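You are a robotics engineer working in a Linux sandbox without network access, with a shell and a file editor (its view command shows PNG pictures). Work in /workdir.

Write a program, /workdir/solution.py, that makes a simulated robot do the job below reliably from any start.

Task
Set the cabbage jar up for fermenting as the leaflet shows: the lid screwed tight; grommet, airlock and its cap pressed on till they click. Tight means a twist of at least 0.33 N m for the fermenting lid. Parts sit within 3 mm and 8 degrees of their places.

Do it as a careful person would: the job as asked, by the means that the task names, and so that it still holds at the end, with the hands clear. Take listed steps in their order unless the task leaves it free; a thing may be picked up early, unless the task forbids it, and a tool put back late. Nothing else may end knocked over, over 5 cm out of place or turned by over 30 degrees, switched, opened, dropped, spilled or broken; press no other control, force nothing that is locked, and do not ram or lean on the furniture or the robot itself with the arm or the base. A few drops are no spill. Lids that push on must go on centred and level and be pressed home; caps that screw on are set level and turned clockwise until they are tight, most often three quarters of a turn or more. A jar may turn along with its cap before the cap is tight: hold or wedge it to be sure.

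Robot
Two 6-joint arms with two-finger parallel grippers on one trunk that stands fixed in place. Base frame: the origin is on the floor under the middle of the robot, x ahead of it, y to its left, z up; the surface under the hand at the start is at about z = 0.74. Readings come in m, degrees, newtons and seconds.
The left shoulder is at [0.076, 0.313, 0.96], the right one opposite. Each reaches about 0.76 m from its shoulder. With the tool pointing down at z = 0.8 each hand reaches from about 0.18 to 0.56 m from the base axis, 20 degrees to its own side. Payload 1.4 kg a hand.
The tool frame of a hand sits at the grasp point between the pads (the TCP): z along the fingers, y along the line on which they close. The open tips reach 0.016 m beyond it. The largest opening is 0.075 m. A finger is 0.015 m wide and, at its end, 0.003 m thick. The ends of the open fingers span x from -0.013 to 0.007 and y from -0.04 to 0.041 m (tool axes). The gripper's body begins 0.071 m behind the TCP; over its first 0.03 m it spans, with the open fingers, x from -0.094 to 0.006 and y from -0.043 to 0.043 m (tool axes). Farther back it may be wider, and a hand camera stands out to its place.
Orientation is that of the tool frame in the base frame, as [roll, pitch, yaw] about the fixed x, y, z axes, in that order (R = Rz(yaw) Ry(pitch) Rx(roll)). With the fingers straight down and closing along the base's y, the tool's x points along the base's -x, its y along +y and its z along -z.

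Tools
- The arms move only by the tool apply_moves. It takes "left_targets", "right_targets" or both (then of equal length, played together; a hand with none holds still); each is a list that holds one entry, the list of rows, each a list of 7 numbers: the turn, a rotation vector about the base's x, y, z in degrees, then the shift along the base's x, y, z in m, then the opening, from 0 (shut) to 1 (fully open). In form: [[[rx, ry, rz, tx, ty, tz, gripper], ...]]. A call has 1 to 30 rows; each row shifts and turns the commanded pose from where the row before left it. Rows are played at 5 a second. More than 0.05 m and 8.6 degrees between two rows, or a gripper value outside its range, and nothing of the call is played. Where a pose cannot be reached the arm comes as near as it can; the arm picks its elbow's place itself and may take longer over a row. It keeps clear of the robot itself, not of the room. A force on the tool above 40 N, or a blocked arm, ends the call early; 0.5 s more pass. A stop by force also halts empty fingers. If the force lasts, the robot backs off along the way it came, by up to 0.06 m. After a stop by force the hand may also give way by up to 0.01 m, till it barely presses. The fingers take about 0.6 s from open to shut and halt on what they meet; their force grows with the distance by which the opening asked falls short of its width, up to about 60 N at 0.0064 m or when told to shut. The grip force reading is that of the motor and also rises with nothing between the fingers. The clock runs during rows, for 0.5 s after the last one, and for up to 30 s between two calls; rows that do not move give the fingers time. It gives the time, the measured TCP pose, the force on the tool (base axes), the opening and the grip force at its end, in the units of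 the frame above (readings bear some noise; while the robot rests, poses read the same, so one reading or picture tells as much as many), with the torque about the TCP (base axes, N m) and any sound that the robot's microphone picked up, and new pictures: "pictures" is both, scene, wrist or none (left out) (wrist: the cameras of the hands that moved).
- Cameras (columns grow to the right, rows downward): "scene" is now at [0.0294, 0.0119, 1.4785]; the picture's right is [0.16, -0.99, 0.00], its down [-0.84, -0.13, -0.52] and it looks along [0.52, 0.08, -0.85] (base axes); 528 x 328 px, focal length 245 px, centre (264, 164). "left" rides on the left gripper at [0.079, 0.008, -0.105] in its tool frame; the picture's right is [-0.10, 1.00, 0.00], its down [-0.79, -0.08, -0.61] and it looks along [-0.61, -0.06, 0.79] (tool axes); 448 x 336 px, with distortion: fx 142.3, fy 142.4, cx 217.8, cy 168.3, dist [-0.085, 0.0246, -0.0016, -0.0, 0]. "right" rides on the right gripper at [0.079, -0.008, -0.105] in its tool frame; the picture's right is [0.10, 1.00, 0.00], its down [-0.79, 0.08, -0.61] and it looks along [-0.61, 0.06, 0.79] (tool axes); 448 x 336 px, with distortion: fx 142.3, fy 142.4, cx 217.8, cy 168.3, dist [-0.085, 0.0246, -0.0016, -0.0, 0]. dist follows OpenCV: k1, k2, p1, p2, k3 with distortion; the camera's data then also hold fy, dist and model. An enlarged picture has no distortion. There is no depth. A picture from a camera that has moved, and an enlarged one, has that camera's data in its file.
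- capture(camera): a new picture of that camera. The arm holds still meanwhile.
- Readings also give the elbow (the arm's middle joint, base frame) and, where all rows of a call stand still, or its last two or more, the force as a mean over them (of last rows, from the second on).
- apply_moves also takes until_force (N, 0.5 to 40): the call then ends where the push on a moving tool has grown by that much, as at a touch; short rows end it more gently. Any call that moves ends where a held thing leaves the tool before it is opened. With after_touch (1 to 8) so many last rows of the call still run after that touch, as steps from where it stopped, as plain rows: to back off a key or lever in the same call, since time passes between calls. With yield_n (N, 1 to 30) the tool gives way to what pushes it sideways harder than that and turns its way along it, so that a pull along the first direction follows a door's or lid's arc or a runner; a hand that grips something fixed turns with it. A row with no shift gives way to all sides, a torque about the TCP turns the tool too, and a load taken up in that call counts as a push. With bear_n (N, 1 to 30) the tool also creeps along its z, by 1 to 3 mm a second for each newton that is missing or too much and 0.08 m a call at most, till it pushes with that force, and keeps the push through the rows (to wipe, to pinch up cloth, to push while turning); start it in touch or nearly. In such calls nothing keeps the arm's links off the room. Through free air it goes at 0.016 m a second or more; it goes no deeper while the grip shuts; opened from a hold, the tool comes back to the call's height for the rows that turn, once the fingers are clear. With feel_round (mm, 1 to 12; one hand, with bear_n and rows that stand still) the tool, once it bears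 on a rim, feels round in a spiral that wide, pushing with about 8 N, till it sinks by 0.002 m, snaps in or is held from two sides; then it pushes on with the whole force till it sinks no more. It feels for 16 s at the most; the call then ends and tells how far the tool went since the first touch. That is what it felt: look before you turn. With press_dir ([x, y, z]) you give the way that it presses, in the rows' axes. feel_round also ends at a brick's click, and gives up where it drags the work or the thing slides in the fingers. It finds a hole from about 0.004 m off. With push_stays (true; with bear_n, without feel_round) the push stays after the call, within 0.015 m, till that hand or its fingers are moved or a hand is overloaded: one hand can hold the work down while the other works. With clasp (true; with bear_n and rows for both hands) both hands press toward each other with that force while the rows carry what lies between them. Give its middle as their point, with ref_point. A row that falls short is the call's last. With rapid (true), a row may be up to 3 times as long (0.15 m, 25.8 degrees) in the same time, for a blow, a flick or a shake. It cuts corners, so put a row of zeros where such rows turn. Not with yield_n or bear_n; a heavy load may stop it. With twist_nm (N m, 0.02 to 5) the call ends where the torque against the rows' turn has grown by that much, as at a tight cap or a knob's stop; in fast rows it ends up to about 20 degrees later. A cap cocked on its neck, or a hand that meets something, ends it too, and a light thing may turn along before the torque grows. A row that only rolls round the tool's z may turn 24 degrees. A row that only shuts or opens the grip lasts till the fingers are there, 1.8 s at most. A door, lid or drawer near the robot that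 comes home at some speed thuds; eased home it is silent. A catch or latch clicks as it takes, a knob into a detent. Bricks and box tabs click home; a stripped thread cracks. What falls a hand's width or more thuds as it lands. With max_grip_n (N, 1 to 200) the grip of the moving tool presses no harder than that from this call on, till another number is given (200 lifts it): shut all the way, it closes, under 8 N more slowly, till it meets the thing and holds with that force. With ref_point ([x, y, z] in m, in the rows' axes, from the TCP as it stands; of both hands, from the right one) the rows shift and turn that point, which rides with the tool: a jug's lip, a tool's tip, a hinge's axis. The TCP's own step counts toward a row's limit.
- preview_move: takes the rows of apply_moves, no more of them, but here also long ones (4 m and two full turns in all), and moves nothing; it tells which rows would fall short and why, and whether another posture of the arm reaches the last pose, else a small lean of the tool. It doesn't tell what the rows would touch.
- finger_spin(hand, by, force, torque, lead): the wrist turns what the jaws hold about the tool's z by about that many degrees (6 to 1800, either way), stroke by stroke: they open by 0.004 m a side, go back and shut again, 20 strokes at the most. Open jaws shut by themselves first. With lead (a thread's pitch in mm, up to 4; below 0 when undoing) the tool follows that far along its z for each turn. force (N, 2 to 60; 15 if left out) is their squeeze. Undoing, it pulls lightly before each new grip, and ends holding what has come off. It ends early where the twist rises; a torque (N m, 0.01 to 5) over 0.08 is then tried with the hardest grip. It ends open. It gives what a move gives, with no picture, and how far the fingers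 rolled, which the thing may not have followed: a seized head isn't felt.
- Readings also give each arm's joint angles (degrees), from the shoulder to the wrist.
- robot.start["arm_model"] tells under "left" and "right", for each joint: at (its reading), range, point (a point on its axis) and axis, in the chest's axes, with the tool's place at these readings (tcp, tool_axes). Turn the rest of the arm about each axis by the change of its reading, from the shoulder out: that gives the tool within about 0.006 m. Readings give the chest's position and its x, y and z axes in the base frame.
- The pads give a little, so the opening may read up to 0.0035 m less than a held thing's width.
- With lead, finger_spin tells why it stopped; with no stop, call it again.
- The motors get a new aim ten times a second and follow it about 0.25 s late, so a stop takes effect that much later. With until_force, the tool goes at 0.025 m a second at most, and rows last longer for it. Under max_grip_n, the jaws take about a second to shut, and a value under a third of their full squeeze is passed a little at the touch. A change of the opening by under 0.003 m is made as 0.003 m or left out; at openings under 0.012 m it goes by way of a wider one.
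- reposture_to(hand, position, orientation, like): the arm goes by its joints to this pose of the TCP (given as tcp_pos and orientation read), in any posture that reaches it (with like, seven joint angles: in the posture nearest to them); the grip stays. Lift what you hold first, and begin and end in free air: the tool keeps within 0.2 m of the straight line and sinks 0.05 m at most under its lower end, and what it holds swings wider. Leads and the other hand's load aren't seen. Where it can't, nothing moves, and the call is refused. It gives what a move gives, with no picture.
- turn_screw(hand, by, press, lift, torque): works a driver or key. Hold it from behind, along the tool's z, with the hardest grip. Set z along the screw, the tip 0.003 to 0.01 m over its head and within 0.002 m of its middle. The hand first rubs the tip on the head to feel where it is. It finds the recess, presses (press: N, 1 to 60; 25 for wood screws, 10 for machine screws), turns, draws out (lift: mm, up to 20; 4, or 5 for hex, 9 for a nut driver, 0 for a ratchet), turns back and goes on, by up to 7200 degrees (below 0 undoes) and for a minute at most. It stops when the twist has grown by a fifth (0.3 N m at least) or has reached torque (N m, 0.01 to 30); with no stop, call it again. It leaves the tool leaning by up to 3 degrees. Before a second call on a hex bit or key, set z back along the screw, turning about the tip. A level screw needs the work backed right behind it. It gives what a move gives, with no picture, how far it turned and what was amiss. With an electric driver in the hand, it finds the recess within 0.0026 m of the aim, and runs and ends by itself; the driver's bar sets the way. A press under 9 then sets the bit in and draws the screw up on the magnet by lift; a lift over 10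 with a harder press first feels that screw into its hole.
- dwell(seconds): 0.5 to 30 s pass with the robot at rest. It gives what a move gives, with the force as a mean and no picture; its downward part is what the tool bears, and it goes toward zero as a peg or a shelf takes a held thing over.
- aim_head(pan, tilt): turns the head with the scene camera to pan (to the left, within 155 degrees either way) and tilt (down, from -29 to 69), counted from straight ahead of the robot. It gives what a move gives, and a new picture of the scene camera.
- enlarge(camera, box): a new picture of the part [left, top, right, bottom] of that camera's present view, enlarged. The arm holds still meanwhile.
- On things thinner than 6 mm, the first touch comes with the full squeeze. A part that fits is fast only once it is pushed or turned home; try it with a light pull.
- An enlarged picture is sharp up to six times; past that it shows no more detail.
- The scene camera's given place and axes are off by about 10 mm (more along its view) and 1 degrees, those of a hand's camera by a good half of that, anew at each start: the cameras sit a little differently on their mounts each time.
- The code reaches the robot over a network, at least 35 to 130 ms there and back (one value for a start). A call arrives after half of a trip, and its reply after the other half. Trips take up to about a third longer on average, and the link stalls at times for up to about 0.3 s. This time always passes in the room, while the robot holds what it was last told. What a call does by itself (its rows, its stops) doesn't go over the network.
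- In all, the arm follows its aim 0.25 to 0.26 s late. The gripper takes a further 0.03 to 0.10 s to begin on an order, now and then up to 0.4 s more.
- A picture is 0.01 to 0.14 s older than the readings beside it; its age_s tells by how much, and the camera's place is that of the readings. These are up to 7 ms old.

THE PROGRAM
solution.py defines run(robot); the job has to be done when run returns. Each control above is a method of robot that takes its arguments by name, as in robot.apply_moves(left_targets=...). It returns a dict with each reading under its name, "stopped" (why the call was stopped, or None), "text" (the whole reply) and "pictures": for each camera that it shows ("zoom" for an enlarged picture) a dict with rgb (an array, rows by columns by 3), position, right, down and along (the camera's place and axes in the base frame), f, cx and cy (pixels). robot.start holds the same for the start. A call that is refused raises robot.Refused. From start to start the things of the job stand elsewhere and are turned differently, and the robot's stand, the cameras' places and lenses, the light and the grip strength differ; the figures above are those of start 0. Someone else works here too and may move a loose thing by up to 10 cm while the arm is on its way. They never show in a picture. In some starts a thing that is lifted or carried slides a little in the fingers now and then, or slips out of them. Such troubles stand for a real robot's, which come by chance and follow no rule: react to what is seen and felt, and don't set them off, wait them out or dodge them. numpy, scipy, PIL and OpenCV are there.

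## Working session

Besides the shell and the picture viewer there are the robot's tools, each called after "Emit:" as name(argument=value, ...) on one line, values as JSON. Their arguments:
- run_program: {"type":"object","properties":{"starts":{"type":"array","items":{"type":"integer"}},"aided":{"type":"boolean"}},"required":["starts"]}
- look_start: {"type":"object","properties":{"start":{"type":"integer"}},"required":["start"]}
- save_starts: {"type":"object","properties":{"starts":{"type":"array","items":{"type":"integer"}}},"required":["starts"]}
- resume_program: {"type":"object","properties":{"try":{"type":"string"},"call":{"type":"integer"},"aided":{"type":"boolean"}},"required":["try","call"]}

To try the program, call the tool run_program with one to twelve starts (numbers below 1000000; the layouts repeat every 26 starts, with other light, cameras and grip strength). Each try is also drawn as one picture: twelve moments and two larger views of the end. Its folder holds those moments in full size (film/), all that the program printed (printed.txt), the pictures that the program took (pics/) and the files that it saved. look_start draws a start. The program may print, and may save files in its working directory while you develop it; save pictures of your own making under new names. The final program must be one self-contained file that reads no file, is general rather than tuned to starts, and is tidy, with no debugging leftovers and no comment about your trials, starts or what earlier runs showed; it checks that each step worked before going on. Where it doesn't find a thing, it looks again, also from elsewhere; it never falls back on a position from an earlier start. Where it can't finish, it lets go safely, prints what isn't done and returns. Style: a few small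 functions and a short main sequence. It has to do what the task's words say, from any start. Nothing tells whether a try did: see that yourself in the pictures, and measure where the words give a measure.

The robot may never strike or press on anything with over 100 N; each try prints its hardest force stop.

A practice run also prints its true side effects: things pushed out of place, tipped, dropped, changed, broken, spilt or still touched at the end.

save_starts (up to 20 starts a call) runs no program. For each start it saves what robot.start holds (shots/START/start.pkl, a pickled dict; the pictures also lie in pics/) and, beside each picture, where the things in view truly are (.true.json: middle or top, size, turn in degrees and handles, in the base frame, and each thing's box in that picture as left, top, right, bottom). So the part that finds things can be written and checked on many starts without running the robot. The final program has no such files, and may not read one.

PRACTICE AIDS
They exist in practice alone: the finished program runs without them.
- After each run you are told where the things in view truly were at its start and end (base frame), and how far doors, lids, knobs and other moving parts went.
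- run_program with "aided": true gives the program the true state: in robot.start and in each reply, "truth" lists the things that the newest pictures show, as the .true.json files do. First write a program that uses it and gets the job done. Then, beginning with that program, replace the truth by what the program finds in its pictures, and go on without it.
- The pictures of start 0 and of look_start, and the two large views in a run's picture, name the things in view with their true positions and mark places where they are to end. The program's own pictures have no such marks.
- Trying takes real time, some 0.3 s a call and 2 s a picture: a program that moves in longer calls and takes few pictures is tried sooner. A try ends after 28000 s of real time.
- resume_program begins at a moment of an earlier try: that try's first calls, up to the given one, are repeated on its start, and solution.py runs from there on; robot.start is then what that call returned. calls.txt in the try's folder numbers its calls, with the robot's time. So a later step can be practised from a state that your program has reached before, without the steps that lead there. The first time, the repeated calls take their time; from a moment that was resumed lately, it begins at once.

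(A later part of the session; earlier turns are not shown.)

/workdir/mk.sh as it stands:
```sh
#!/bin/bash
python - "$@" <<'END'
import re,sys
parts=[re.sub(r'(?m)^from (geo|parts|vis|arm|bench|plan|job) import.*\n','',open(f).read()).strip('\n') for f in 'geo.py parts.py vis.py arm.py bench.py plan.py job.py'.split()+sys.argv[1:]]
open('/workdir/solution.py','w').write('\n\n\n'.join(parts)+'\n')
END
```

Emit:
run_program(starts=[16,17,18,19,20,21,22,23,24,25], aided=false)

```text
start 16: the program ran to its end; ended at 1339 s after 681 calls; force stops 0; side effects: none; picture: runs/036_start16/film.png
truly, at the start (base frame, m): cabbage jar middle [0.481, 0.09, 0.811], turned -152.0 degrees; press disc middle [0.497, 0.225, 0.768], turned -90.0 degrees; stoneware weight middle [0.571, 0.215, 0.764], turned -121.0 degrees; sealing ring middle [0.497, 0.31, 0.76], turned -90.0 degrees; airlock float middle [0.537, -0.091, 0.766], turned 178.0 degrees; fermenting lid middle [0.596, 0.333, 0.766], turned -38.0 degrees; rubber grommet middle [0.647, -0.121, 0.759], turned -62.0 degrees; airlock body middle [0.447, -0.028, 0.766], turned -66.0 degrees; airlock cap middle [0.441, -0.147, 0.752], turned -52.0 degrees; black hose plug middle [0.488, 0.583, 0.756], turned -37.0 degrees; black hose plug middle [0.488, 0.621, 0.756], turned 36.0 degrees; airlock board middle [0.552, -0.07, 0.753], turned -90.0 degrees; green hose plug middle [0.488, -0.363, 0.756], turned 10.0 degrees; yellow hose plug middle [0.488, 0.659, 0.756], turned -13.0 degrees; green hose plug middle [0.488, -0.401, 0.756], turned -15.0 degrees; yellow hose plug middle [0.488, 0.697, 0.756], turned 13.0 degrees
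truly, at the end (base frame, m): cabbage jar middle [0.244, -0.014, 0.811], turned 175.0 degrees; press disc middle [0.244, -0.014, 0.86], turned -139.0 degrees; airlock float middle [0.537, -0.091, 0.766], turned 178.0 degrees; fermenting lid middle [0.244, -0.014, 0.886], turned -107.0 degrees; rubber grommet middle [0.64, -0.116, 0.761], turned -98.0 degrees; airlock body middle [0.451, -0.031, 0.766], turned -37.0 degrees; airlock cap middle [0.441, -0.147, 0.752], turned -52.0 degrees; green hose plug middle [0.488, -0.401, 0.756], turned -15.0 degrees; red hose plug middle [0.488, -0.441, 0.756], turned 5.0 degrees; green hose plug middle [0.488, -0.363, 0.756], turned 10.0 degrees; red hose plug middle [0.488, -0.479, 0.756], turned -19.0 degrees; black hose plug middle [0.488, 0.583, 0.756], turned -37.0 degrees; black hose plug middle [0.488, 0.621, 0.756], turned 36.0 degrees; jar weight board middle [0.552, 0.27, 0.748], turned -90.0 degrees; yellow hose plug middle [0.488, 0.659, 0.756], turned -13.0 degrees; long hose board middle [0.602, -0.46, 0.744], turned -90.0 degrees
grommet: the jar is not where it was
grommet: the jar is not where it was
grommet: the jar is not where it was
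grommet: the jar is not where it was
grommet: the jar is not where it was
grommet: no way to take the grommet
grommet: no way to take the grommet
grommet: no way to take the grommet
grommet: no way to take the grommet
grommet: no way to take the grommet
grommet: no way to take the grommet
grommet: no way to take the grommet
grommet: no way to take the grommet
grommet: no way to take the grommet
grommet: no way to take the grommet
grommet: no way to take the grommet
Not done: grommet, airlock body, airlock float, airlock cap

start 17: the program ran to its end; ended at 1820 s after 892 calls; force stops 0; side effects: none; picture: runs/036_start17/film.png
truly, at the start (base frame, m): cabbage jar middle [0.48, 0.049, 0.811], turned -95.0 degrees; press disc middle [0.447, 0.175, 0.768], turned -90.0 degrees; stoneware weight middle [0.569, 0.177, 0.764], turned 83.0 degrees; sealing ring middle [0.447, 0.26, 0.76], turned -90.0 degrees; airlock float middle [0.577, -0.024, 0.752], turned 179.0 degrees; fermenting lid middle [0.553, 0.291, 0.766], turned -81.0 degrees; rubber grommet middle [0.401, -0.142, 0.759], turned -22.0 degrees; airlock body middle [0.503, -0.165, 0.766], turned 134.0 degrees; airlock cap middle [0.501, -0.041, 0.755], turned 129.0 degrees; airlock board middle [0.502, -0.12, 0.753], turned -90.0 degrees; jar weight board middle [0.502, 0.22, 0.748], turned -90.0 degrees; green hose plug middle [0.438, -0.413, 0.756], turned 10.0 degrees; green hose plug middle [0.438, -0.451, 0.756], turned -15.0 degrees; red hose plug middle [0.438, -0.491, 0.756], turned 5.0 degrees
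truly, at the end (base frame, m): cabbage jar middle [0.262, 0.003, 0.811], turned -128.0 degrees; press disc middle [0.262, 0.004, 0.86], turned -129.0 degrees; stoneware weight middle [0.262, 0.004, 0.86], turned 27.0 degrees; sealing ring middle [0.261, 0.003, 0.881], turned -155.0 degrees; airlock float middle [0.262, 0.004, 0.959], turned 154.0 degrees; fermenting lid middle [0.262, 0.003, 0.886], turned -158.0 degrees; rubber grommet middle [0.262, 0.003, 0.905], turned -58.0 degrees; airlock body middle [0.262, 0.003, 0.94], turned -30.0 degrees; airlock cap middle [0.501, -0.041, 0.755], turned 129.0 degrees; green hose plug middle [0.438, -0.413, 0.756], turned 10.0 degrees; green hose plug middle [0.438, -0.451, 0.756], turned -15.0 degrees; red hose plug middle [0.438, -0.491, 0.756], turned 5.0 degrees; black hose plug middle [0.438, 0.533, 0.756], turned -37.0 degrees; red hose plug middle [0.438, -0.529, 0.756], turned -19.0 degrees; black hose plug middle [0.438, 0.571, 0.756], turned 36.0 degrees; yellow hose plug middle [0.438, 0.609, 0.756], turned -13.0 degrees
jar: the arm does not get where it is sent
grommet: the grommet does not go in
airlock float: the arm does not get where it is sent
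airlock float: the arm does not get where it is sent
airlock float: the arm does not get where it is sent
airlock float: the arm does not get where it is sent
airlock float: the arm does not get where it is sent
airlock float: the arm does not get where it is sent
airlock float: the arm does not get where it is sent
airlock float: the arm does not get where it is sent
airlock float: the arm does not get where it is sent
airlock float: the arm does not get where it is sent
Not done: airlock float, airlock cap

start 18: the program ran to its end; ended at 978 s after 485 calls; force stops 0; side effects: none; picture: runs/036_start18/film.png
truly, at the start (base frame, m): cabbage jar middle [0.482, 0.045, 0.811], turned -90.0 degrees; press disc middle [0.457, 0.167, 0.768], turned 142.0 degrees; stoneware weight middle [0.55, 0.146, 0.764], turned 24.0 degrees; sealing ring middle [0.447, 0.26, 0.76], turned -90.0 degrees; airlock float middle [0.508, -0.134, 0.766], turned -87.0 degrees; fermenting lid middle [0.552, 0.26, 0.766], turned -90.0 degrees; rubber grommet middle [0.619, -0.191, 0.751], turned 178.0 degrees; airlock body middle [0.572, -0.046, 0.766], turned 158.0 degrees; airlock cap middle [0.428, -0.16, 0.756], turned 2.0 degrees; black hose plug middle [0.438, 0.533, 0.756], turned -37.0 degrees; black hose plug middle [0.438, 0.571, 0.756], turned 36.0 degrees; yellow hose plug middle [0.438, 0.609, 0.756], turned -13.0 degrees; airlock board middle [0.502, -0.12, 0.753], turned -90.0 degrees; yellow hose plug middle [0.438, 0.647, 0.756], turned 13.0 degrees; green hose plug middle [0.438, -0.413, 0.756], turned 10.0 degrees; black hose middle [0.542, 0.552, 0.753]
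truly, at the end (base frame, m): cabbage jar middle [0.287, -0.013, 0.811], turned -83.0 degrees; press disc middle [0.276, -0.001, 0.86], turned 96.0 degrees; stoneware weight middle [0.531, 0.162, 0.773], turned 76.0 degrees; sealing ring middle [0.447, 0.26, 0.76], turned -90.0 degrees; airlock float middle [0.508, -0.134, 0.766], turned -87.0 degrees; fermenting lid middle [0.552, 0.26, 0.766], turned -90.0 degrees; rubber grommet middle [0.619, -0.191, 0.751], turned 178.0 degrees; airlock body middle [0.572, -0.046, 0.766], turned 158.0 degrees; airlock cap middle [0.428, -0.16, 0.756], turned 2.0 degrees; green hose plug middle [0.438, -0.413, 0.756], turned 10.0 degrees; green hose plug middle [0.438, -0.451, 0.756], turned -15.0 degrees; red hose plug middle [0.438, -0.491, 0.756], turned 5.0 degrees; red hose plug middle [0.438, -0.529, 0.756], turned -19.0 degrees; black hose plug middle [0.438, 0.533, 0.756], turned -37.0 degrees; black hose plug middle [0.438, 0.571, 0.756], turned 36.0 degrees; yellow hose plug middle [0.438, 0.609, 0.756], turned -13.0 degrees
jar: the jar is not where it was
weight: the arm does not get where it is sent
weight: the weight is not where it was
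weight: the weight is not where it was
weight: the fingers missed the weight
weight: the weight is not where it was
weight: the fingers missed the weight
weight: the weight is not where it was
weight: the fingers missed the weight
weight: the weight is not where it was
weight: the weight is not where it was
weight: the weight is not where it was
weight: the weight is not where it was
weight: the weight is not where it was
weight: the weight is nowhere to be seen
weight: the weight is not where it was
weight: the fingers missed the weight
Not done: weight, sealing ring, lid, grommet, airlock body, airlock float, airlock cap

start 19: the program ran to its end; ended at 1202 s after 648 calls; force stops 0; side effects: none; picture: runs/036_start19/film.png
truly, at the start (base frame, m): cabbage jar middle [0.425, 0.144, 0.811], turned 114.0 degrees; press disc middle [0.38, 0.276, 0.765], turned 166.0 degrees; stoneware weight middle [0.557, 0.275, 0.764], turned -90.0 degrees; sealing ring middle [0.447, 0.36, 0.76], turned -90.0 degrees; airlock float middle [0.608, -0.109, 0.758], turned -4.0 degrees; fermenting lid middle [0.545, 0.402, 0.766], turned 74.0 degrees; rubber grommet middle [0.601, -0.029, 0.759], turned 57.0 degrees; airlock body middle [0.579, 0.035, 0.766], turned 170.0 degrees; airlock cap middle [0.463, -0.016, 0.756], turned 0.0 degrees; red hose plug middle [0.438, -0.429, 0.756], turned -19.0 degrees; red hose plug middle [0.438, -0.391, 0.756], turned 5.0 degrees; green hose plug middle [0.438, -0.351, 0.756], turned -15.0 degrees; green hose plug middle [0.438, -0.313, 0.756], turned 10.0 degrees; black hose plug middle [0.438, 0.633, 0.756], turned -37.0 degrees; black hose plug middle [0.438, 0.671, 0.756], turned 36.0 degrees; long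 hose board middle [0.552, -0.41, 0.744], turned -90.0 degrees
truly, at the end (base frame, m): cabbage jar middle [0.262, -0.005, 0.811], turned 95.0 degrees; press disc middle [0.263, -0.004, 0.86], turned 102.0 degrees; sealing ring middle [0.262, -0.004, 0.881], turned -168.0 degrees; airlock float middle [0.261, -0.006, 0.959], turned 21.0 degrees; fermenting lid middle [0.262, -0.005, 0.886], turned -25.0 degrees; rubber grommet middle [0.262, -0.005, 0.905], turned 64.0 degrees; airlock body middle [0.262, -0.005, 0.94], turned 81.0 degrees; airlock cap middle [0.262, -0.005, 0.978], turned -12.0 degrees; red hose plug middle [0.438, -0.429, 0.756], turned -19.0 degrees; red hose plug middle [0.438, -0.391, 0.756], turned 5.0 degrees; green hose plug middle [0.438, -0.351, 0.756], turned -15.0 degrees; green hose plug middle [0.438, -0.313, 0.756], turned 10.0 degrees; jar weight board middle [0.502, 0.32, 0.748], turned -90.0 degrees; long hose board middle [0.552, -0.41, 0.744], turned -90.0 degrees; black hose plug middle [0.438, 0.671, 0.756], turned 36.0 degrees; red hose middle [0.576, -0.411, 0.752]
airlock cap: the airlock cap is not where it was

start 20: the program ran to its end; ended at 1052 s after 647 calls; force stops 0; side effects: none; picture: runs/036_start20/film.png
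truly, at the start (base frame, m): cabbage jar middle [0.541, 0.026, 0.811], turned -179.0 degrees; press disc middle [0.382, 0.168, 0.765], turned 129.0 degrees; stoneware weight middle [0.524, 0.172, 0.764], turned -104.0 degrees; sealing ring middle [0.447, 0.26, 0.76], turned -90.0 degrees; airlock float middle [0.553, -0.1, 0.766], turned 171.0 degrees; fermenting lid middle [0.542, 0.289, 0.766], turned -110.0 degrees; rubber grommet middle [0.494, -0.086, 0.759], turned -70.0 degrees; airlock body middle [0.366, -0.109, 0.758], turned -105.0 degrees; airlock cap middle [0.502, -0.183, 0.756], turned -179.0 degrees; black hose plug middle [0.438, 0.533, 0.756], turned -37.0 degrees; black hose plug middle [0.438, 0.571, 0.756], turned 36.0 degrees; yellow hose plug middle [0.438, 0.609, 0.756], turned -13.0 degrees; airlock board middle [0.502, -0.12, 0.753], turned -90.0 degrees; yellow hose plug middle [0.438, 0.647, 0.756], turned 13.0 degrees; black hose middle [0.542, 0.552, 0.753]; green hose plug middle [0.438, -0.413, 0.756], turned 10.0 degrees
truly, at the end (base frame, m): cabbage jar middle [0.261, 0.001, 0.811], turned 149.0 degrees; press disc middle [0.26, -0.001, 0.86], turned 99.0 degrees; stoneware weight middle [0.26, 0.0, 0.86], turned -136.0 degrees; sealing ring middle [0.261, -0.001, 0.881], turned -132.0 degrees; airlock float middle [0.263, 0.001, 0.959], turned -150.0 degrees; fermenting lid middle [0.261, 0.001, 0.886], turned -153.0 degrees; rubber grommet middle [0.261, 0.001, 0.905], turned -49.0 degrees; airlock body middle [0.261, 0.001, 0.94], turned 163.0 degrees; airlock cap middle [0.261, 0.001, 0.978], turned -154.0 degrees; green hose plug middle [0.438, -0.413, 0.756], turned 10.0 degrees; green hose plug middle [0.438,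 -0.451, 0.756], turned -15.0 degrees; red hose plug middle [0.438, -0.491, 0.756], turned 5.0 degrees; red hose plug middle [0.438, -0.529, 0.756], turned -19.0 degrees; black hose plug middle [0.438, 0.533, 0.756], turned -37.0 degrees; black hose plug middle [0.438, 0.571, 0.756], turned 36.0 degrees; yellow hose plug middle [0.438, 0.609, 0.756], turned -13.0 degrees
jar: the arm does not get where it is sent

start 21: the program ran to its end; ended at 1370 s after 772 calls; force stops 0; side effects: none; picture: runs/036_start21/film.png
truly, at the start (base frame, m): cabbage jar middle [0.541, 0.084, 0.811], turned -84.0 degrees; press disc middle [0.447, 0.225, 0.768], turned -90.0 degrees; stoneware weight middle [0.529, 0.193, 0.764], turned 45.0 degrees; sealing ring middle [0.447, 0.31, 0.76], turned -90.0 degrees; airlock float middle [0.399, -0.076, 0.766], turned -179.0 degrees; fermenting lid middle [0.567, 0.326, 0.766], turned -66.0 degrees; rubber grommet middle [0.527, -0.106, 0.759], turned -163.0 degrees; airlock body middle [0.591, -0.097, 0.766], turned 164.0 degrees; airlock cap middle [0.383, -0.005, 0.752], turned 8.0 degrees; red hose plug middle [0.438, -0.441, 0.756], turned 5.0 degrees; red hose plug middle [0.438, -0.479, 0.756], turned -19.0 degrees; green hose plug middle [0.438, -0.401, 0.756], turned -15.0 degrees; green hose plug middle [0.438, -0.363, 0.756], turned 10.0 degrees; black hose plug middle [0.438, 0.583, 0.756], turned -37.0 degrees; black hose plug middle [0.438, 0.621, 0.756], turned 36.0 degrees; yellow hose plug middle [0.438, 0.659, 0.756], turned -13.0 degrees
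truly, at the end (base frame, m): cabbage jar middle [0.252, -0.008, 0.811], turned -117.0 degrees; press disc middle [0.252, -0.007, 0.86], turned -146.0 degrees; stoneware weight middle [0.252, -0.007, 0.86], turned -1.0 degrees; sealing ring middle [0.251, -0.008, 0.881], turned -148.0 degrees; airlock float middle [0.253, -0.008, 0.959], turned -152.0 degrees; fermenting lid middle [0.252, -0.008, 0.886], turned -122.0 degrees; rubber grommet middle [0.252, -0.008, 0.905], turned 136.0 degrees; airlock body middle [0.252, -0.008, 0.94], turned -117.0 degrees; airlock cap middle [0.252, -0.008, 0.978], turned -32.0 degrees; green hose plug middle [0.438, -0.401, 0.756], turned -15.0 degrees; red hose plug middle [0.438, -0.441, 0.756], turned 5.0 degrees; green hose plug middle [0.438, -0.363, 0.756], turned 10.0 degrees; red hose plug middle [0.438, -0.479, 0.756], turned -19.0 degrees; black hose plug middle [0.438, 0.583, 0.756], turned -37.0 degrees; yellow hose plug middle [0.438, 0.659, 0.756], turned -13.0 degrees; long hose board middle [0.552, -0.46, 0.744], turned -90.0 degrees
lid: the lid does not go in
grommet: the grommet does not go in
grommet: the grommet goes in askew
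grommet: the grommet does not go in

start 22: the program ran to its end; ended at 1385 s after 881 calls; force stops 0; side effects: none; picture: runs/036_start22/film.png
truly, at the start (base frame, m): cabbage jar middle [0.47, -0.014, 0.811], turned 171.0 degrees; press disc middle [0.497, 0.125, 0.768], turned -90.0 degrees; stoneware weight middle [0.631, 0.071, 0.762], turned -162.0 degrees; sealing ring middle [0.497, 0.21, 0.76], turned -90.0 degrees; airlock float middle [0.434, -0.122, 0.758], turned 160.0 degrees; fermenting lid middle [0.593, 0.173, 0.766], turned -93.0 degrees; rubber grommet middle [0.488, -0.107, 0.759], turned 52.0 degrees; airlock body middle [0.626, -0.239, 0.766], turned -62.0 degrees; airlock cap middle [0.524, -0.24, 0.756], turned 48.0 degrees; black hose plug middle [0.488, 0.483, 0.756], turned -37.0 degrees; black hose plug middle [0.488, 0.521, 0.756], turned 36.0 degrees; airlock board middle [0.552, -0.17, 0.753], turned -90.0 degrees; yellow hose plug middle [0.488, 0.559, 0.756], turned -13.0 degrees; yellow hose plug middle [0.488, 0.597, 0.756], turned 13.0 degrees; green hose plug middle [0.488, -0.463, 0.756], turned 10.0 degrees; black hose middle [0.592, 0.502, 0.753]
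truly, at the end (base frame, m): cabbage jar middle [0.257, -0.022, 0.811], turned 179.0 degrees; press disc middle [0.256, -0.022, 0.86], turned -135.0 degrees; stoneware weight middle [0.256, -0.023, 0.86], turned 135.0 degrees; sealing ring middle [0.256, -0.022, 0.881], turned -155.0 degrees; airlock float middle [0.256, -0.024, 0.959], turned -167.0 degrees; fermenting lid middle [0.257, -0.022, 0.886], turned -166.0 degrees; rubber grommet middle [0.257, -0.022, 0.905], turned 1.0 degrees; airlock body middle [0.257, -0.022, 0.94], turned -61.0 degrees; airlock cap middle [0.257, -0.022, 0.978], turned 93.0 degrees; green hose plug middle [0.488, -0.463, 0.756], turned 10.0 degrees; green hose plug middle [0.488, -0.501, 0.756], turned -15.0 degrees; black hose plug middle [0.488, 0.483, 0.756], turned -37.0 degrees; red hose plug middle [0.488, -0.541, 0.756], turned 5.0 degrees; black hose plug middle [0.488, 0.521, 0.756], turned 36.0 degrees; yellow hose plug middle [0.488, 0.559, 0.756], turned -13.0 degrees; red hose plug middle [0.488, -0.579, 0.756], turned -19.0 degrees
grommet: the grommet does not go in

start 23: the program ran to its end; ended at 1349 s after 852 calls; force stops 0; side effects: none; picture: runs/036_start23/film.png
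truly, at the start (base frame, m): cabbage jar middle [0.434, 0.054, 0.811], turned 101.0 degrees; press disc middle [0.436, 0.17, 0.768], turned -87.0 degrees; stoneware weight middle [0.563, 0.173, 0.764], turned -83.0 degrees; sealing ring middle [0.431, 0.255, 0.76], turned -87.0 degrees; airlock float middle [0.55, -0.082, 0.766], turned -160.0 degrees; fermenting lid middle [0.556, 0.326, 0.763], turned 78.0 degrees; rubber grommet middle [0.504, -0.145, 0.759], turned 120.0 degrees; airlock body middle [0.578, -0.131, 0.765], turned 57.0 degrees; airlock cap middle [0.394, -0.146, 0.755], turned 64.0 degrees; green hose plug middle [0.438, -0.451, 0.756], turned -15.0 degrees; red hose plug middle [0.438, -0.491, 0.756], turned 5.0 degrees; green hose plug middle [0.438, -0.413, 0.756], turned 10.0 degrees; black hose plug middle [0.438, 0.533, 0.756], turned -37.0 degrees; red hose plug middle [0.438, -0.529, 0.756], turned -19.0 degrees; black hose plug middle [0.438, 0.571, 0.756], turned 36.0 degrees; yellow hose plug middle [0.438, 0.609, 0.756], turned -13.0 degrees
truly, at the end (base frame, m): cabbage jar middle [0.264, -0.008, 0.811], turned 68.0 degrees; press disc middle [0.266, -0.009, 0.86], turned -116.0 degrees; sealing ring middle [0.265, -0.007, 0.881], turned -139.0 degrees; airlock float middle [0.263, -0.01, 0.959], turned -128.0 degrees; fermenting lid middle [0.264, -0.008, 0.886], turned 7.0 degrees; rubber grommet middle [0.264, -0.008, 0.905], turned 170.0 degrees; airlock body middle [0.264, -0.008, 0.94], turned -46.0 degrees; airlock cap middle [0.264, -0.008, 0.978], turned 105.0 degrees; green hose plug middle [0.438, -0.413, 0.756], turned 10.0 degrees; green hose plug middle [0.438, -0.451, 0.756], turned -15.0 degrees; red hose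 plug middle [0.438, -0.491, 0.756], turned 5.0 degrees; red hose plug middle [0.438, -0.529, 0.756], turned -19.0 degrees; black hose plug middle [0.438, 0.571, 0.756], turned 36.0 degrees; yellow hose plug middle [0.438, 0.609, 0.756], turned -13.0 degrees; yellow hose plug middle [0.438, 0.647, 0.756], turned 13.0 degrees; long hose board middle [0.552, -0.51, 0.744], turned -90.0 degrees
grommet: stopped in row 1 (right hand): the held thing left the tool; the commanded pose is now the measured one
grommet: the grommet does not go in
airlock float: the airlock float is not where it was

start 24: the program ran to its end; ended at 2216 s after 1020 calls; force stops 0; side effects: none; picture: runs/036_start24/film.png
truly, at the start (base frame, m): cabbage jar middle [0.433, 0.133, 0.811], turned -94.0 degrees; press disc middle [0.492, 0.266, 0.768], turned -111.0 degrees; stoneware weight middle [0.587, 0.247, 0.764], turned 127.0 degrees; sealing ring middle [0.447, 0.36, 0.76], turned -90.0 degrees; airlock float middle [0.639, -0.106, 0.752], turned 53.0 degrees; fermenting lid middle [0.559, 0.424, 0.763], turned 60.0 degrees; rubber grommet middle [0.601, 0.071, 0.752], turned -146.0 degrees; airlock body middle [0.413, 0.019, 0.766], turned 36.0 degrees; airlock cap middle [0.423, -0.072, 0.756], turned -7.0 degrees; jar weight board middle [0.502, 0.32, 0.748], turned -90.0 degrees; airlock board middle [0.506, -0.02, 0.753], turned -90.0 degrees; green hose plug middle [0.438, -0.313, 0.756], turned 10.0 degrees; green hose plug middle [0.438, -0.351, 0.756], turned -15.0 degrees; fermenting jar leaflet middle [0.732, 0.145, 0.873], turned -90.0 degrees; red hose plug middle [0.438, -0.391, 0.756], turned 5.0 degrees
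truly, at the end (base frame, m): cabbage jar middle [0.253, -0.013, 0.811], turned -111.0 degrees; press disc middle [0.254, -0.015, 0.86], turned -167.0 degrees; stoneware weight middle [0.255, -0.014, 0.86], turned 79.0 degrees; sealing ring middle [0.252, -0.013, 0.881], turned -156.0 degrees; airlock float middle [0.306, -0.172, 0.752], turned -176.0 degrees; fermenting lid middle [0.253, -0.013, 0.886], turned -25.0 degrees; rubber grommet middle [0.253, -0.013, 0.905], turned -49.0 degrees; airlock body middle [0.253, -0.013, 0.94], turned -93.0 degrees; airlock cap middle [0.424, -0.072, 0.756], turned -7.0 degrees; red hose plug middle [0.438, -0.429, 0.756], turned -19.0 degrees; red hose plug middle [0.438, -0.391, 0.756], turned 5.0 degrees; green hose plug middle [0.438, -0.351, 0.756], turned -15.0 degrees; green hose plug middle [0.438, -0.313, 0.756], turned 10.0 degrees; black hose plug middle [0.438, 0.633, 0.756], turned -37.0 degrees; jar weight board middle [0.502, 0.323, 0.748], turned -91.0 degrees; long hose board middle [0.552, -0.41, 0.744], turned -90.0 degrees
grommet: the grommet does not go in
airlock float: the arm does not get where it is sent
Not done: airlock float, airlock cap

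start 25: the program ran to its end; ended at 1333 s after 761 calls; force stops 0; side effects: none; picture: runs/036_start25/film.png
truly, at the start (base frame, m): cabbage jar middle [0.419, -0.003, 0.811], turned -113.0 degrees; press disc middle [0.422, 0.118, 0.768], turned 17.0 degrees; stoneware weight middle [0.546, 0.077, 0.763], turned 0.0 degrees; sealing ring middle [0.447, 0.21, 0.76], turned -90.0 degrees; airlock float middle [0.581, -0.207, 0.766], turned 18.0 degrees; fermenting lid middle [0.584, 0.249, 0.764], turned 5.0 degrees; rubber grommet middle [0.387, -0.101, 0.751], turned 98.0 degrees; airlock body middle [0.577, -0.133, 0.766], turned -134.0 degrees; airlock cap middle [0.399, -0.257, 0.752], turned -154.0 degrees; black hose plug middle [0.438, 0.483, 0.756], turned -37.0 degrees; black hose plug middle [0.438, 0.521, 0.756], turned 36.0 degrees; yellow hose plug middle [0.438, 0.559, 0.756], turned -13.0 degrees; airlock board middle [0.502, -0.17, 0.753], turned -90.0 degrees; yellow hose plug middle [0.438, 0.597, 0.756], turned 13.0 degrees; black hose middle [0.542, 0.502, 0.753]; short hose board middle [0.552, 0.54, 0.744], turned -90.0 degrees
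truly, at the end (base frame, m): cabbage jar middle [0.241, 0.014, 0.811], turned -135.0 degrees; press disc middle [0.241, 0.014, 0.86], turned -45.0 degrees; stoneware weight middle [0.242, 0.014, 0.86], turned -69.0 degrees; sealing ring middle [0.241, 0.015, 0.881], turned -169.0 degrees; airlock float middle [0.241, 0.016, 0.959], turned 70.0 degrees; fermenting lid middle [0.241, 0.014, 0.886], turned -95.0 degrees; rubber grommet middle [0.241, 0.014, 0.905], turned 108.0 degrees; airlock body middle [0.241, 0.014, 0.94], turned -110.0 degrees; airlock cap middle [0.241, 0.014, 0.978], turned -136.0 degrees; black hose plug middle [0.438, 0.483, 0.756], turned -37.0 degrees; black hose plug middle [0.438, 0.521, 0.756], turned 36.0 degrees; green hose plug middle [0.438, -0.463, 0.756], turned 10.0 degrees; green hose plug middle [0.438, -0.501, 0.756], turned -15.0 degrees; yellow hose plug middle [0.438, 0.559, 0.756], turned -13.0 degrees; red hose plug middle [0.438, -0.541, 0.756], turned 5.0 degrees; red hose plug middle [0.438, -0.579, 0.756], turned -19.0 degrees
weight: the weight is not where it was
grommet: the grommet does not go in
grommet: the arm does not get where it is sent
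grommet: the arm does not get where it is sent
```

```bash
cd /workdir && cp solution.py sol_036.py && ./mk.sh hooks.py && python -c "import solution"; rm -f log.txt lags.txt; cat lg.sh; cat show.py
```

```text
#!/bin/bash
# lg.sh RUN FROM TO [exclude regex]
awk -F'[][ ]' -v a=$2 -v b=$3 '$2>=a && $2<=b' runs/$1/log.txt | grep -v -E "stops so far: [0-9]+, the hardest at [0-9]+ N$|SAVED${4:+|$4}" | sed -E 's/ [0-9]+s\]/]/; s/  +/ /g; s/airlock |press |sealing //g' | cut -c1-${W:-150}
import sys
from dev import *
ims=[]
for a in sys.argv[3:]:
    run,ns=a.split(':');R=recs(run)
    for n in ns.split(','):
        lo,hi=(n.split('-')*2)[:2] if '-' in n else (n,n)
        ims+=[shot(r,float(sys.argv[2])) for r in R if int(lo)<=r['n']<=int(hi)]
grid(ims,int(sys.argv[1]));print(len(ims))
```

Emit:
run_program(starts=[16,17,18,24,21,25], aided=true)

```text
start 16: the program ran to its end; ended at 1344 s after 694 calls; force stops 0; side effects: none; picture: runs/037_start16/film.png
truly, at the start (base frame, m): cabbage jar middle [0.481, 0.09, 0.811], turned -152.0 degrees; press disc middle [0.497, 0.225, 0.768], turned -90.0 degrees; stoneware weight middle [0.571, 0.215, 0.764], turned -121.0 degrees; sealing ring middle [0.497, 0.31, 0.76], turned -90.0 degrees; airlock float middle [0.537, -0.091, 0.766], turned 178.0 degrees; fermenting lid middle [0.596, 0.333, 0.766], turned -38.0 degrees; rubber grommet middle [0.647, -0.121, 0.759], turned -62.0 degrees; airlock body middle [0.447, -0.028, 0.766], turned -66.0 degrees; airlock cap middle [0.441, -0.147, 0.752], turned -52.0 degrees; black hose plug middle [0.488, 0.583, 0.756], turned -37.0 degrees; black hose plug middle [0.488, 0.621, 0.756], turned 36.0 degrees; airlock board middle [0.552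, -0.07, 0.753], turned -90.0 degrees; green hose plug middle [0.488, -0.363, 0.756], turned 10.0 degrees; yellow hose plug middle [0.488, 0.659, 0.756], turned -13.0 degrees; green hose plug middle [0.488, -0.401, 0.756], turned -15.0 degrees; yellow hose plug middle [0.488, 0.697, 0.756], turned 13.0 degrees
truly, at the end (base frame, m): cabbage jar middle [0.247, -0.023, 0.811], turned 175.0 degrees; press disc middle [0.246, -0.022, 0.86], turned -153.0 degrees; stoneware weight middle [0.246, -0.022, 0.86], turned -163.0 degrees; airlock float middle [0.247, -0.022, 0.959], turned -137.0 degrees; fermenting lid middle [0.247, -0.023, 0.886], turned -112.0 degrees; rubber grommet middle [0.247, -0.023, 0.905], turned 69.0 degrees; airlock body middle [0.247, -0.023, 0.94], turned 55.0 degrees; airlock cap middle [0.247, -0.023, 0.978], turned -29.0 degrees; green hose plug middle [0.488, -0.401, 0.756], turned -15.0 degrees; red hose plug middle [0.488, -0.441, 0.756], turned 5.0 degrees; green hose plug middle [0.488, -0.363, 0.756], turned 10.0 degrees; red hose plug middle [0.488, -0.479, 0.756], turned -19.0 degrees; black hose plug middle [0.488, 0.583, 0.756], turned -37.0 degrees; black hose plug middle [0.488, 0.621, 0.756], turned 36.0 degrees; long hose board middle [0.602, -0.46, 0.744], turned -90.0 degrees; jar weight board middle [0.552, 0.27, 0.748], turned -90.0 degrees
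[207] sealing ring: stopped in row 8 (left hand): the held thing left the tool; the commanded pose is now the measured one
[446] grommet: the jar is not where it was
[694] real 1513 s, 192 views, settle 1.8

start 17: the program ran to its end; ended at 1609 s after 850 calls; force stops 0; side effects: none; picture: runs/037_start17/film.png
truly, at the start (base frame, m): cabbage jar middle [0.48, 0.049, 0.811], turned -95.0 degrees; press disc middle [0.447, 0.175, 0.768], turned -90.0 degrees; stoneware weight middle [0.569, 0.177, 0.764], turned 83.0 degrees; sealing ring middle [0.447, 0.26, 0.76], turned -90.0 degrees; airlock float middle [0.577, -0.024, 0.752], turned 179.0 degrees; fermenting lid middle [0.553, 0.291, 0.766], turned -81.0 degrees; rubber grommet middle [0.401, -0.142, 0.759], turned -22.0 degrees; airlock body middle [0.503, -0.165, 0.766], turned 134.0 degrees; airlock cap middle [0.501, -0.041, 0.755], turned 129.0 degrees; airlock board middle [0.502, -0.12, 0.753], turned -90.0 degrees; jar weight board middle [0.502, 0.22, 0.748], turned -90.0 degrees; green hose plug middle [0.438, -0.413, 0.756], turned 10.0 degrees; green hose plug middle [0.438, -0.451, 0.756], turned -15.0 degrees; red hose plug middle [0.438, -0.491, 0.756], turned 5.0 degrees
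truly, at the end (base frame, m): cabbage jar middle [0.269, -0.004, 0.811], turned -126.0 degrees; press disc middle [0.269, -0.004, 0.86], turned -132.0 degrees; stoneware weight middle [0.269, -0.004, 0.86], turned 24.0 degrees; airlock float middle [0.267, -0.003, 0.959], turned -166.0 degrees; fermenting lid middle [0.269, -0.004, 0.886], turned -142.0 degrees; rubber grommet middle [0.269, -0.004, 0.905], turned -7.0 degrees; airlock body middle [0.269, -0.004, 0.94], turned -103.0 degrees; airlock cap middle [0.269, -0.004, 0.978], turned 132.0 degrees; green hose plug middle [0.438, -0.413, 0.756], turned 10.0 degrees; green hose plug middle [0.438, -0.451, 0.756], turned -15.0 degrees; red hose plug middle [0.438, -0.491, 0.756], turned 5.0 degrees; red hose plug middle [0.438, -0.529, 0.756], turned -19.0 degrees; black hose plug middle [0.438, 0.533, 0.756], turned -37.0 degrees; black hose plug middle [0.438, 0.571, 0.756], turned 36.0 degrees; long hose board middle [0.552, -0.51, 0.744], turned -90.0 degrees; jar weight board middle [0.502, 0.22, 0.748], turned -90.0 degrees
[424] airlock body: the airlock body does not go in
[574] airlock float: the arm does not get where it is sent
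[588] airlock float: the arm does not get where it is sent
[850] real 1888 s, 231 views, settle 1.9

start 18: the program ran to its end; ended at 1081 s after 599 calls; force stops 0; side effects: none; picture: runs/037_start18/film.png
truly, at the start (base frame, m): cabbage jar middle [0.482, 0.045, 0.811], turned -90.0 degrees; press disc middle [0.457, 0.167, 0.768], turned 142.0 degrees; stoneware weight middle [0.55, 0.146, 0.764], turned 24.0 degrees; sealing ring middle [0.447, 0.26, 0.76], turned -90.0 degrees; airlock float middle [0.508, -0.134, 0.766], turned -87.0 degrees; fermenting lid middle [0.552, 0.26, 0.766], turned -90.0 degrees; rubber grommet middle [0.619, -0.191, 0.751], turned 178.0 degrees; airlock body middle [0.572, -0.046, 0.766], turned 158.0 degrees; airlock cap middle [0.428, -0.16, 0.756], turned 2.0 degrees; black hose plug middle [0.438, 0.533, 0.756], turned -37.0 degrees; black hose plug middle [0.438, 0.571, 0.756], turned 36.0 degrees; yellow hose plug middle [0.438, 0.609, 0.756], turned -13.0 degrees; airlock board middle [0.502, -0.12, 0.753], turned -90.0 degrees; yellow hose plug middle [0.438, 0.647, 0.756], turned 13.0 degrees; green hose plug middle [0.438, -0.413, 0.756], turned 10.0 degrees; black hose middle [0.542, 0.552, 0.753]
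truly, at the end (base frame, m): cabbage jar middle [0.263, -0.004, 0.811], turned -123.0 degrees; press disc middle [0.264, -0.004, 0.86], turned 100.0 degrees; stoneware weight middle [0.264, -0.003, 0.86], turned -23.0 degrees; sealing ring middle [0.263, -0.004, 0.881], turned -150.0 degrees; airlock float middle [0.264, -0.004, 0.959], turned -49.0 degrees; fermenting lid middle [0.263, -0.004, 0.886], turned -172.0 degrees; rubber grommet middle [0.263, -0.004, 0.905], turned -126.0 degrees; airlock body middle [0.263, -0.004, 0.94], turned 61.0 degrees; airlock cap middle [0.263, -0.004, 0.978], turned 32.0 degrees; green hose plug middle [0.438, -0.413, 0.756], turned 10.0 degrees; green hose plug middle [0.438, -0.451, 0.756], turned -15.0 degrees; red hose plug middle [0.438, -0.491, 0.756], turned 5.0 degrees; red hose plug middle [0.438, -0.529, 0.756], turned -19.0 degrees; long hose board middle [0.552, -0.51, 0.744], turned -90.0 degrees; green hose middle [0.576, -0.431, 0.752]; black hose middle [0.542, 0.552, 0.753]
[599] real 1241 s, 159 views, settle 1.8

start 24: the program ran to its end; ended at 2158 s after 937 calls; force stops 0; side effects: none; picture: runs/037_start24/film.png
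truly, at the start (base frame, m): cabbage jar middle [0.433, 0.133, 0.811], turned -94.0 degrees; press disc middle [0.492, 0.266, 0.768], turned -111.0 degrees; stoneware weight middle [0.587, 0.247, 0.764], turned 127.0 degrees; sealing ring middle [0.447, 0.36, 0.76], turned -90.0 degrees; airlock float middle [0.639, -0.106, 0.752], turned 53.0 degrees; fermenting lid middle [0.559, 0.424, 0.763], turned 60.0 degrees; rubber grommet middle [0.601, 0.071, 0.752], turned -146.0 degrees; airlock body middle [0.413, 0.019, 0.766], turned 36.0 degrees; airlock cap middle [0.423, -0.072, 0.756], turned -7.0 degrees; jar weight board middle [0.502, 0.32, 0.748], turned -90.0 degrees; airlock board middle [0.506, -0.02, 0.753], turned -90.0 degrees; green hose plug middle [0.438, -0.313, 0.756], turned 10.0 degrees; green hose plug middle [0.438, -0.351, 0.756], turned -15.0 degrees; fermenting jar leaflet middle [0.732, 0.145, 0.873], turned -90.0 degrees; red hose plug middle [0.438, -0.391, 0.756], turned 5.0 degrees
truly, at the end (base frame, m): cabbage jar middle [0.252, -0.019, 0.811], turned -117.0 degrees; press disc middle [0.254, -0.02, 0.86], turned -172.0 degrees; stoneware weight middle [0.253, -0.02, 0.86], turned 74.0 degrees; airlock float middle [0.304, -0.169, 0.752], turned 0.0 degrees; fermenting lid middle [0.252, -0.019, 0.886], turned -22.0 degrees; rubber grommet middle [0.252, -0.019, 0.905], turned 90.0 degrees; airlock body middle [0.252, -0.019, 0.94], turned 57.0 degrees; airlock cap middle [0.423, -0.072, 0.756], turned -7.0 degrees; red hose plug middle [0.438, -0.391, 0.756], turned 5.0 degrees; red hose plug middle [0.438, -0.429, 0.756], turned -19.0 degrees; green hose plug middle [0.438, -0.351, 0.756], turned -15.0 degrees; green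 hose plug middle [0.438, -0.313, 0.756], turned 10.0 degrees; jar weight board middle [0.498, 0.328, 0.748], turned -92.0 degrees; long hose board middle [0.552, -0.41, 0.744], turned -90.0 degrees; red hose middle [0.576, -0.411, 0.752]; green hose middle [0.576, -0.331, 0.752]
[492] airlock float: a pose is out of reach
[512] airlock float: a pose is out of reach
[563] airlock float: the arm does not get where it is sent
[576] airlock float: the arm does not get where it is sent
[934] Not done: airlock float, airlock cap
[937] real 2352 s, 276 views, settle 1.3

start 21: the program ran to its end; ended at 1224 s after 660 calls; force stops 0; side effects: none; picture: runs/037_start21/film.png
truly, at the start (base frame, m): cabbage jar middle [0.541, 0.084, 0.811], turned -84.0 degrees; press disc middle [0.447, 0.225, 0.768], turned -90.0 degrees; stoneware weight middle [0.529, 0.193, 0.764], turned 45.0 degrees; sealing ring middle [0.447, 0.31, 0.76], turned -90.0 degrees; airlock float middle [0.399, -0.076, 0.766], turned -179.0 degrees; fermenting lid middle [0.567, 0.326, 0.766], turned -66.0 degrees; rubber grommet middle [0.527, -0.106, 0.759], turned -163.0 degrees; airlock body middle [0.591, -0.097, 0.766], turned 164.0 degrees; airlock cap middle [0.383, -0.005, 0.752], turned 8.0 degrees; red hose plug middle [0.438, -0.441, 0.756], turned 5.0 degrees; red hose plug middle [0.438, -0.479, 0.756], turned -19.0 degrees; green hose plug middle [0.438, -0.401, 0.756], turned -15.0 degrees; green hose plug middle [0.438, -0.363, 0.756], turned 10.0 degrees; black hose plug middle [0.438, 0.583, 0.756], turned -37.0 degrees; black hose plug middle [0.438, 0.621, 0.756], turned 36.0 degrees; yellow hose plug middle [0.438, 0.659, 0.756], turned -13.0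 degrees
truly, at the end (base frame, m): cabbage jar middle [0.252, 0.004, 0.811], turned -148.0 degrees; press disc middle [0.254, 0.003, 0.86], turned -145.0 degrees; stoneware weight middle [0.254, 0.004, 0.86], turned -16.0 degrees; airlock float middle [0.254, 0.002, 0.959], turned -162.0 degrees; fermenting lid middle [0.252, 0.004, 0.886], turned -149.0 degrees; rubber grommet middle [0.252, 0.004, 0.905], turned -117.0 degrees; airlock body middle [0.252, 0.004, 0.94], turned -102.0 degrees; airlock cap middle [0.252, 0.004, 0.978], turned -20.0 degrees; green hose plug middle [0.438, -0.401, 0.756], turned -15.0 degrees; red hose plug middle [0.438, -0.441, 0.756], turned 5.0 degrees; green hose plug middle [0.438, -0.363, 0.756], turned 10.0 degrees; red hose plug middle [0.438, -0.479, 0.756], turned -19.0 degrees; long hose board middle [0.552, -0.46, 0.744], turned -90.0 degrees; jar weight board middle [0.502, 0.27, 0.748], turned -90.0 degrees; green hose middle [0.576, -0.381, 0.752]; red hose middle [0.576, -0.461, 0.752]
[41] jar: stopped in row 8 (left hand): the held thing left the tool; the commanded pose is now the measured one
[660] real 1468 s, 187 views, settle 1.6

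start 25: the program ran to its end; ended at 1561 s after 842 calls; force stops 0; side effects: none; picture: runs/037_start25/film.png
truly, at the start (base frame, m): cabbage jar middle [0.419, -0.003, 0.811], turned -113.0 degrees; press disc middle [0.422, 0.118, 0.768], turned 17.0 degrees; stoneware weight middle [0.546, 0.077, 0.763], turned 0.0 degrees; sealing ring middle [0.447, 0.21, 0.76], turned -90.0 degrees; airlock float middle [0.581, -0.207, 0.766], turned 18.0 degrees; fermenting lid middle [0.584, 0.249, 0.764], turned 5.0 degrees; rubber grommet middle [0.387, -0.101, 0.751], turned 98.0 degrees; airlock body middle [0.577, -0.133, 0.766], turned -134.0 degrees; airlock cap middle [0.399, -0.257, 0.752], turned -154.0 degrees; black hose plug middle [0.438, 0.483, 0.756], turned -37.0 degrees; black hose plug middle [0.438, 0.521, 0.756], turned 36.0 degrees; yellow hose plug middle [0.438, 0.559, 0.756], turned -13.0 degrees; airlock board middle [0.502, -0.17, 0.753], turned -90.0 degrees; yellow hose plug middle [0.438, 0.597, 0.756], turned 13.0 degrees; black hose middle [0.542, 0.502, 0.753]; short hose board middle [0.552, 0.54, 0.744], turned -90.0 degrees
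truly, at the end (base frame, m): cabbage jar middle [0.243, -0.012, 0.811], turned -97.0 degrees; press disc middle [0.244, -0.011, 0.86], turned -26.0 degrees; stoneware weight middle [0.243, -0.011, 0.86], turned 18.0 degrees; airlock float middle [0.244, -0.011, 0.959], turned 75.0 degrees; fermenting lid middle [0.243, -0.012, 0.886], turned -47.0 degrees; rubber grommet middle [0.243, -0.012, 0.905], turned 143.0 degrees; airlock body middle [0.243, -0.012, 0.94], turned -109.0 degrees; airlock cap middle [0.243, -0.012, 0.978], turned -158.0 degrees; black hose plug middle [0.438, 0.483, 0.756], turned -37.0 degrees; black hose plug middle [0.438, 0.521, 0.756], turned 36.0 degrees; green hose plug middle [0.438, -0.463, 0.756], turned 10.0 degrees; green hose plug middle [0.438, -0.501, 0.756], turned -15.0 degrees; red hose plug middle [0.438, -0.541, 0.756], turned 5.0 degrees; red hose plug middle [0.438, -0.579, 0.756], turned -19.0 degrees; black hose middle [0.542, 0.502, 0.753]; short hose board middle [0.552, 0.54, 0.744], turned -90.0 degrees
[211] sealing ring: the jar is not where it was
[251] sealing ring: the jar is not where it was
[561] grommet: the grommet does not click
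[582] grommet: the grommet does not click
[718] airlock float: the fingers missed the airlock float
[842] real 1808 s, 236 views, settle 1.8
```

```bash
cd /workdir && ls runs/036_start16 | head; ls runs/036_start16/pics | wc -l; ls runs/037_start16; W=170 ./lg.sh 037_start16 405 470 "push"
```

```text
calls.txt
film
film.png
pics
printed.txt
solution.py
546
calls.txt
film
film.png
lags.txt
log.txt
pics
printed.txt
solution.py
state_body.pkl
state_cap.pkl
state_disc.pkl
state_fbody.pkl
state_fcap.pkl
state_fgrommet.pkl
state_flid.pkl
state_float.pkl
state_grommet.pkl
state_jar.pkl
state_lid.pkl
state_ring.pkl
state_weight.pkl
views_000.pkl
views_080.pkl
views_160.pkl
[406] ## grommet disc [-1.0 1.0] foot 100 tilt 0 weight [-1.0 1.0] foot 104 tilt 0 jar [0.247, -0.023, 0.811]
[419] see right grommet q 0.91 step 21.1 err [ -0.7 -16.8 -13.8] tilt 1.9/0
[419] route grommet right tilt 32 grip 17 4 q [ 14.2 73.0 37.4 40.2 72.5 -29.9] spare None 4.1s
[422] see right grommet q 0.90 step 13.9 err [ -9.9 -21.9 -22.4] tilt 4.3/0
[424] see right grommet q 0.93 step 1.6 err [ -9.3 -20.9 -23.5] tilt 4.2/0
[435] grasp right grommet gap 23.6
[437] sight grommet q 0.73 0.77 moved [-3.6 0.3 3.2] 1.8 deg tilt 6.2
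[439] sight grommet q 0.60 0.60 0.16 moved [ 0.0 0.1 -0.2] 0.5 deg tilt 0.9 off [ 0.1 0.4 69.2] TRUE rel [3.0 4.0] foot 205 tilt 4
[440] see right jar q 0.68 step 4.8 err [ 5.9 -2.6 0.0] tilt 0.0/0
[442] sight grommet q 0.58 0.58 0.18 moved [-0.3 -0.2 0.7] 0.8 deg tilt 0.7 off [ 1.6 1.3 67.8] TRUE rel [-1.0 1.0] foot 204 tilt 4
[443] see right jar q 0.71 step 1.4 err [ 5.3 -3.8 0.0] tilt 0.0/0
[445] sight grommet q 0.60 0.59 0.42 moved [-0.2 -0.1 0.2] 0.4 deg tilt 0.9 off [ 1.3 0.6 67.2] TRUE rel [-3.0 -1.0] foot 203 tilt 3
[446] see right jar q 0.72 step 2.0 err [ 5.7 -5.8 0.0] tilt 0.0/0
[446] !! grommet: the jar is not where it was
[451] >> apply_moves stopped in row 1 (right hand): the held thing left the tool; the commanded pose is now the measured one
[470] see left grommet q 0.85 step 15.3 err [7.8 1.8 0.5] tilt 0.5/0
[470] route grommet right tilt 0 grip 17 5 q [ 30.1 24.7 125.0 27.1 89.4 -4.0] spare None 1.4s
```

```bash
cd /workdir && W=170 ./lg.sh 037_start25 190 275 "push"
```

```text
[193] see left ring q 0.94 step 48.1 err [-21.9 -7.3 0.9] tilt 1.6/0
[193] route ring left tilt 8 grip 6 4.5 q [ 8.3 40.6 96.8 33.4 88.5 -0.7] spare None 1.9s
[196] see left ring q 0.95 step 5.3 err [-17.6 -4.9 -0.9] tilt 1.1/0
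[198] see left ring q 0.95 step 9.0 err [-22.2 -11.8 2.0] tilt 2.0/0
[200] grasp left ring gap 6.5
[202] sight ring q 0.98 0.98 moved [-1.2 0.8 0.9] 0.1 deg tilt 1.8
[204] sight ring q 0.93 0.93 0.20 moved [ 0.2 0.1 -0.1] 0.1 deg tilt 0.2 off [ 0.2 -1.1 170.7] TRUE rel [48.0 -3.0] foot 168 tilt 2
[207] sight ring q 0.94 0.94 0.20 moved [ 0.1 0.1 -0.2] 0.1 deg tilt 0.3 off [ -0.5 2.2 172.5] TRUE rel [46.0 0.0] foot 169 tilt 2
[210] sight ring q 0.93 0.93 0.18 moved [-0.1 -0.1 0.2] 0.1 deg tilt 0.1 off [ 0.4 -0.9 171.9] TRUE rel [48.0 -2.0] foot 169 tilt 2
[211] !! ring: the jar is not where it was
[227] see scene ring q 0.94 step 47.8 err [25.4 -3.0 3.4] tilt 1.1/0
[230] see left ring q 0.94 step 48.1 err [-22.1 -11.8 3.8] tilt 2.3/0
[230] route ring left tilt 8 grip 6 4.5 q [ 8.1 40.5 97.2 33.5 88.6 2.2] spare None 1.1s
[233] see left ring q 0.96 step 3.4 err [-20.1 -14.5 4.0] tilt 2.1/0
[235] see left ring q 0.95 step 5.3 err [-23.8 -18.1 3.8] tilt 3.6/0
[240] grasp left ring gap 7.3
[242] sight ring q 0.98 0.97 moved [0.1 0.7 0.8] 0.2 deg tilt 3.4
[244] sight ring q 0.90 0.90 0.21 moved [-0.1 -0.1 0.1] 0.1 deg tilt 0.6 off [ -0.2 1.5 170.3] TRUE rel [56.0 2.0] foot 168 tilt 4
[247] sight ring q 0.88 0.88 0.21 moved [ 0.0 0.0 -0.0] 0.0 deg tilt 0.2 off [ 0.8 -0.3 172.3] TRUE rel [57.0 0.0] foot 168 tilt 4
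[250] sight ring q 0.89 0.89 0.20 moved [-0.0 -0.0 0.1] 0.0 deg tilt 0.1 off [ -0.0 0.1 171.4] TRUE rel [57.0 1.0] foot 168 tilt 4
[251] !! ring: the jar is not where it was
[267] see scene ring q 0.94 step 49.1 err [24.7 -2.6 11.4] tilt 0.9/0
[270] see left ring q 0.94 step 47.6 err [-22.9 -17.7 4.0] tilt 3.6/0
[270] route ring left tilt 8 grip 6 4.5 q [ 9.6 41.9 95.0 34.8 86.6 -12.0] spare None 1.1s
[273] see left ring q 0.94 step 3.3 err [-23.5 -15.2 2.0] tilt 3.2/0
[275] see left ring q 0.96 step 10.8 err [-18.2 -6.7 -1.4] tilt 1.2/0
```

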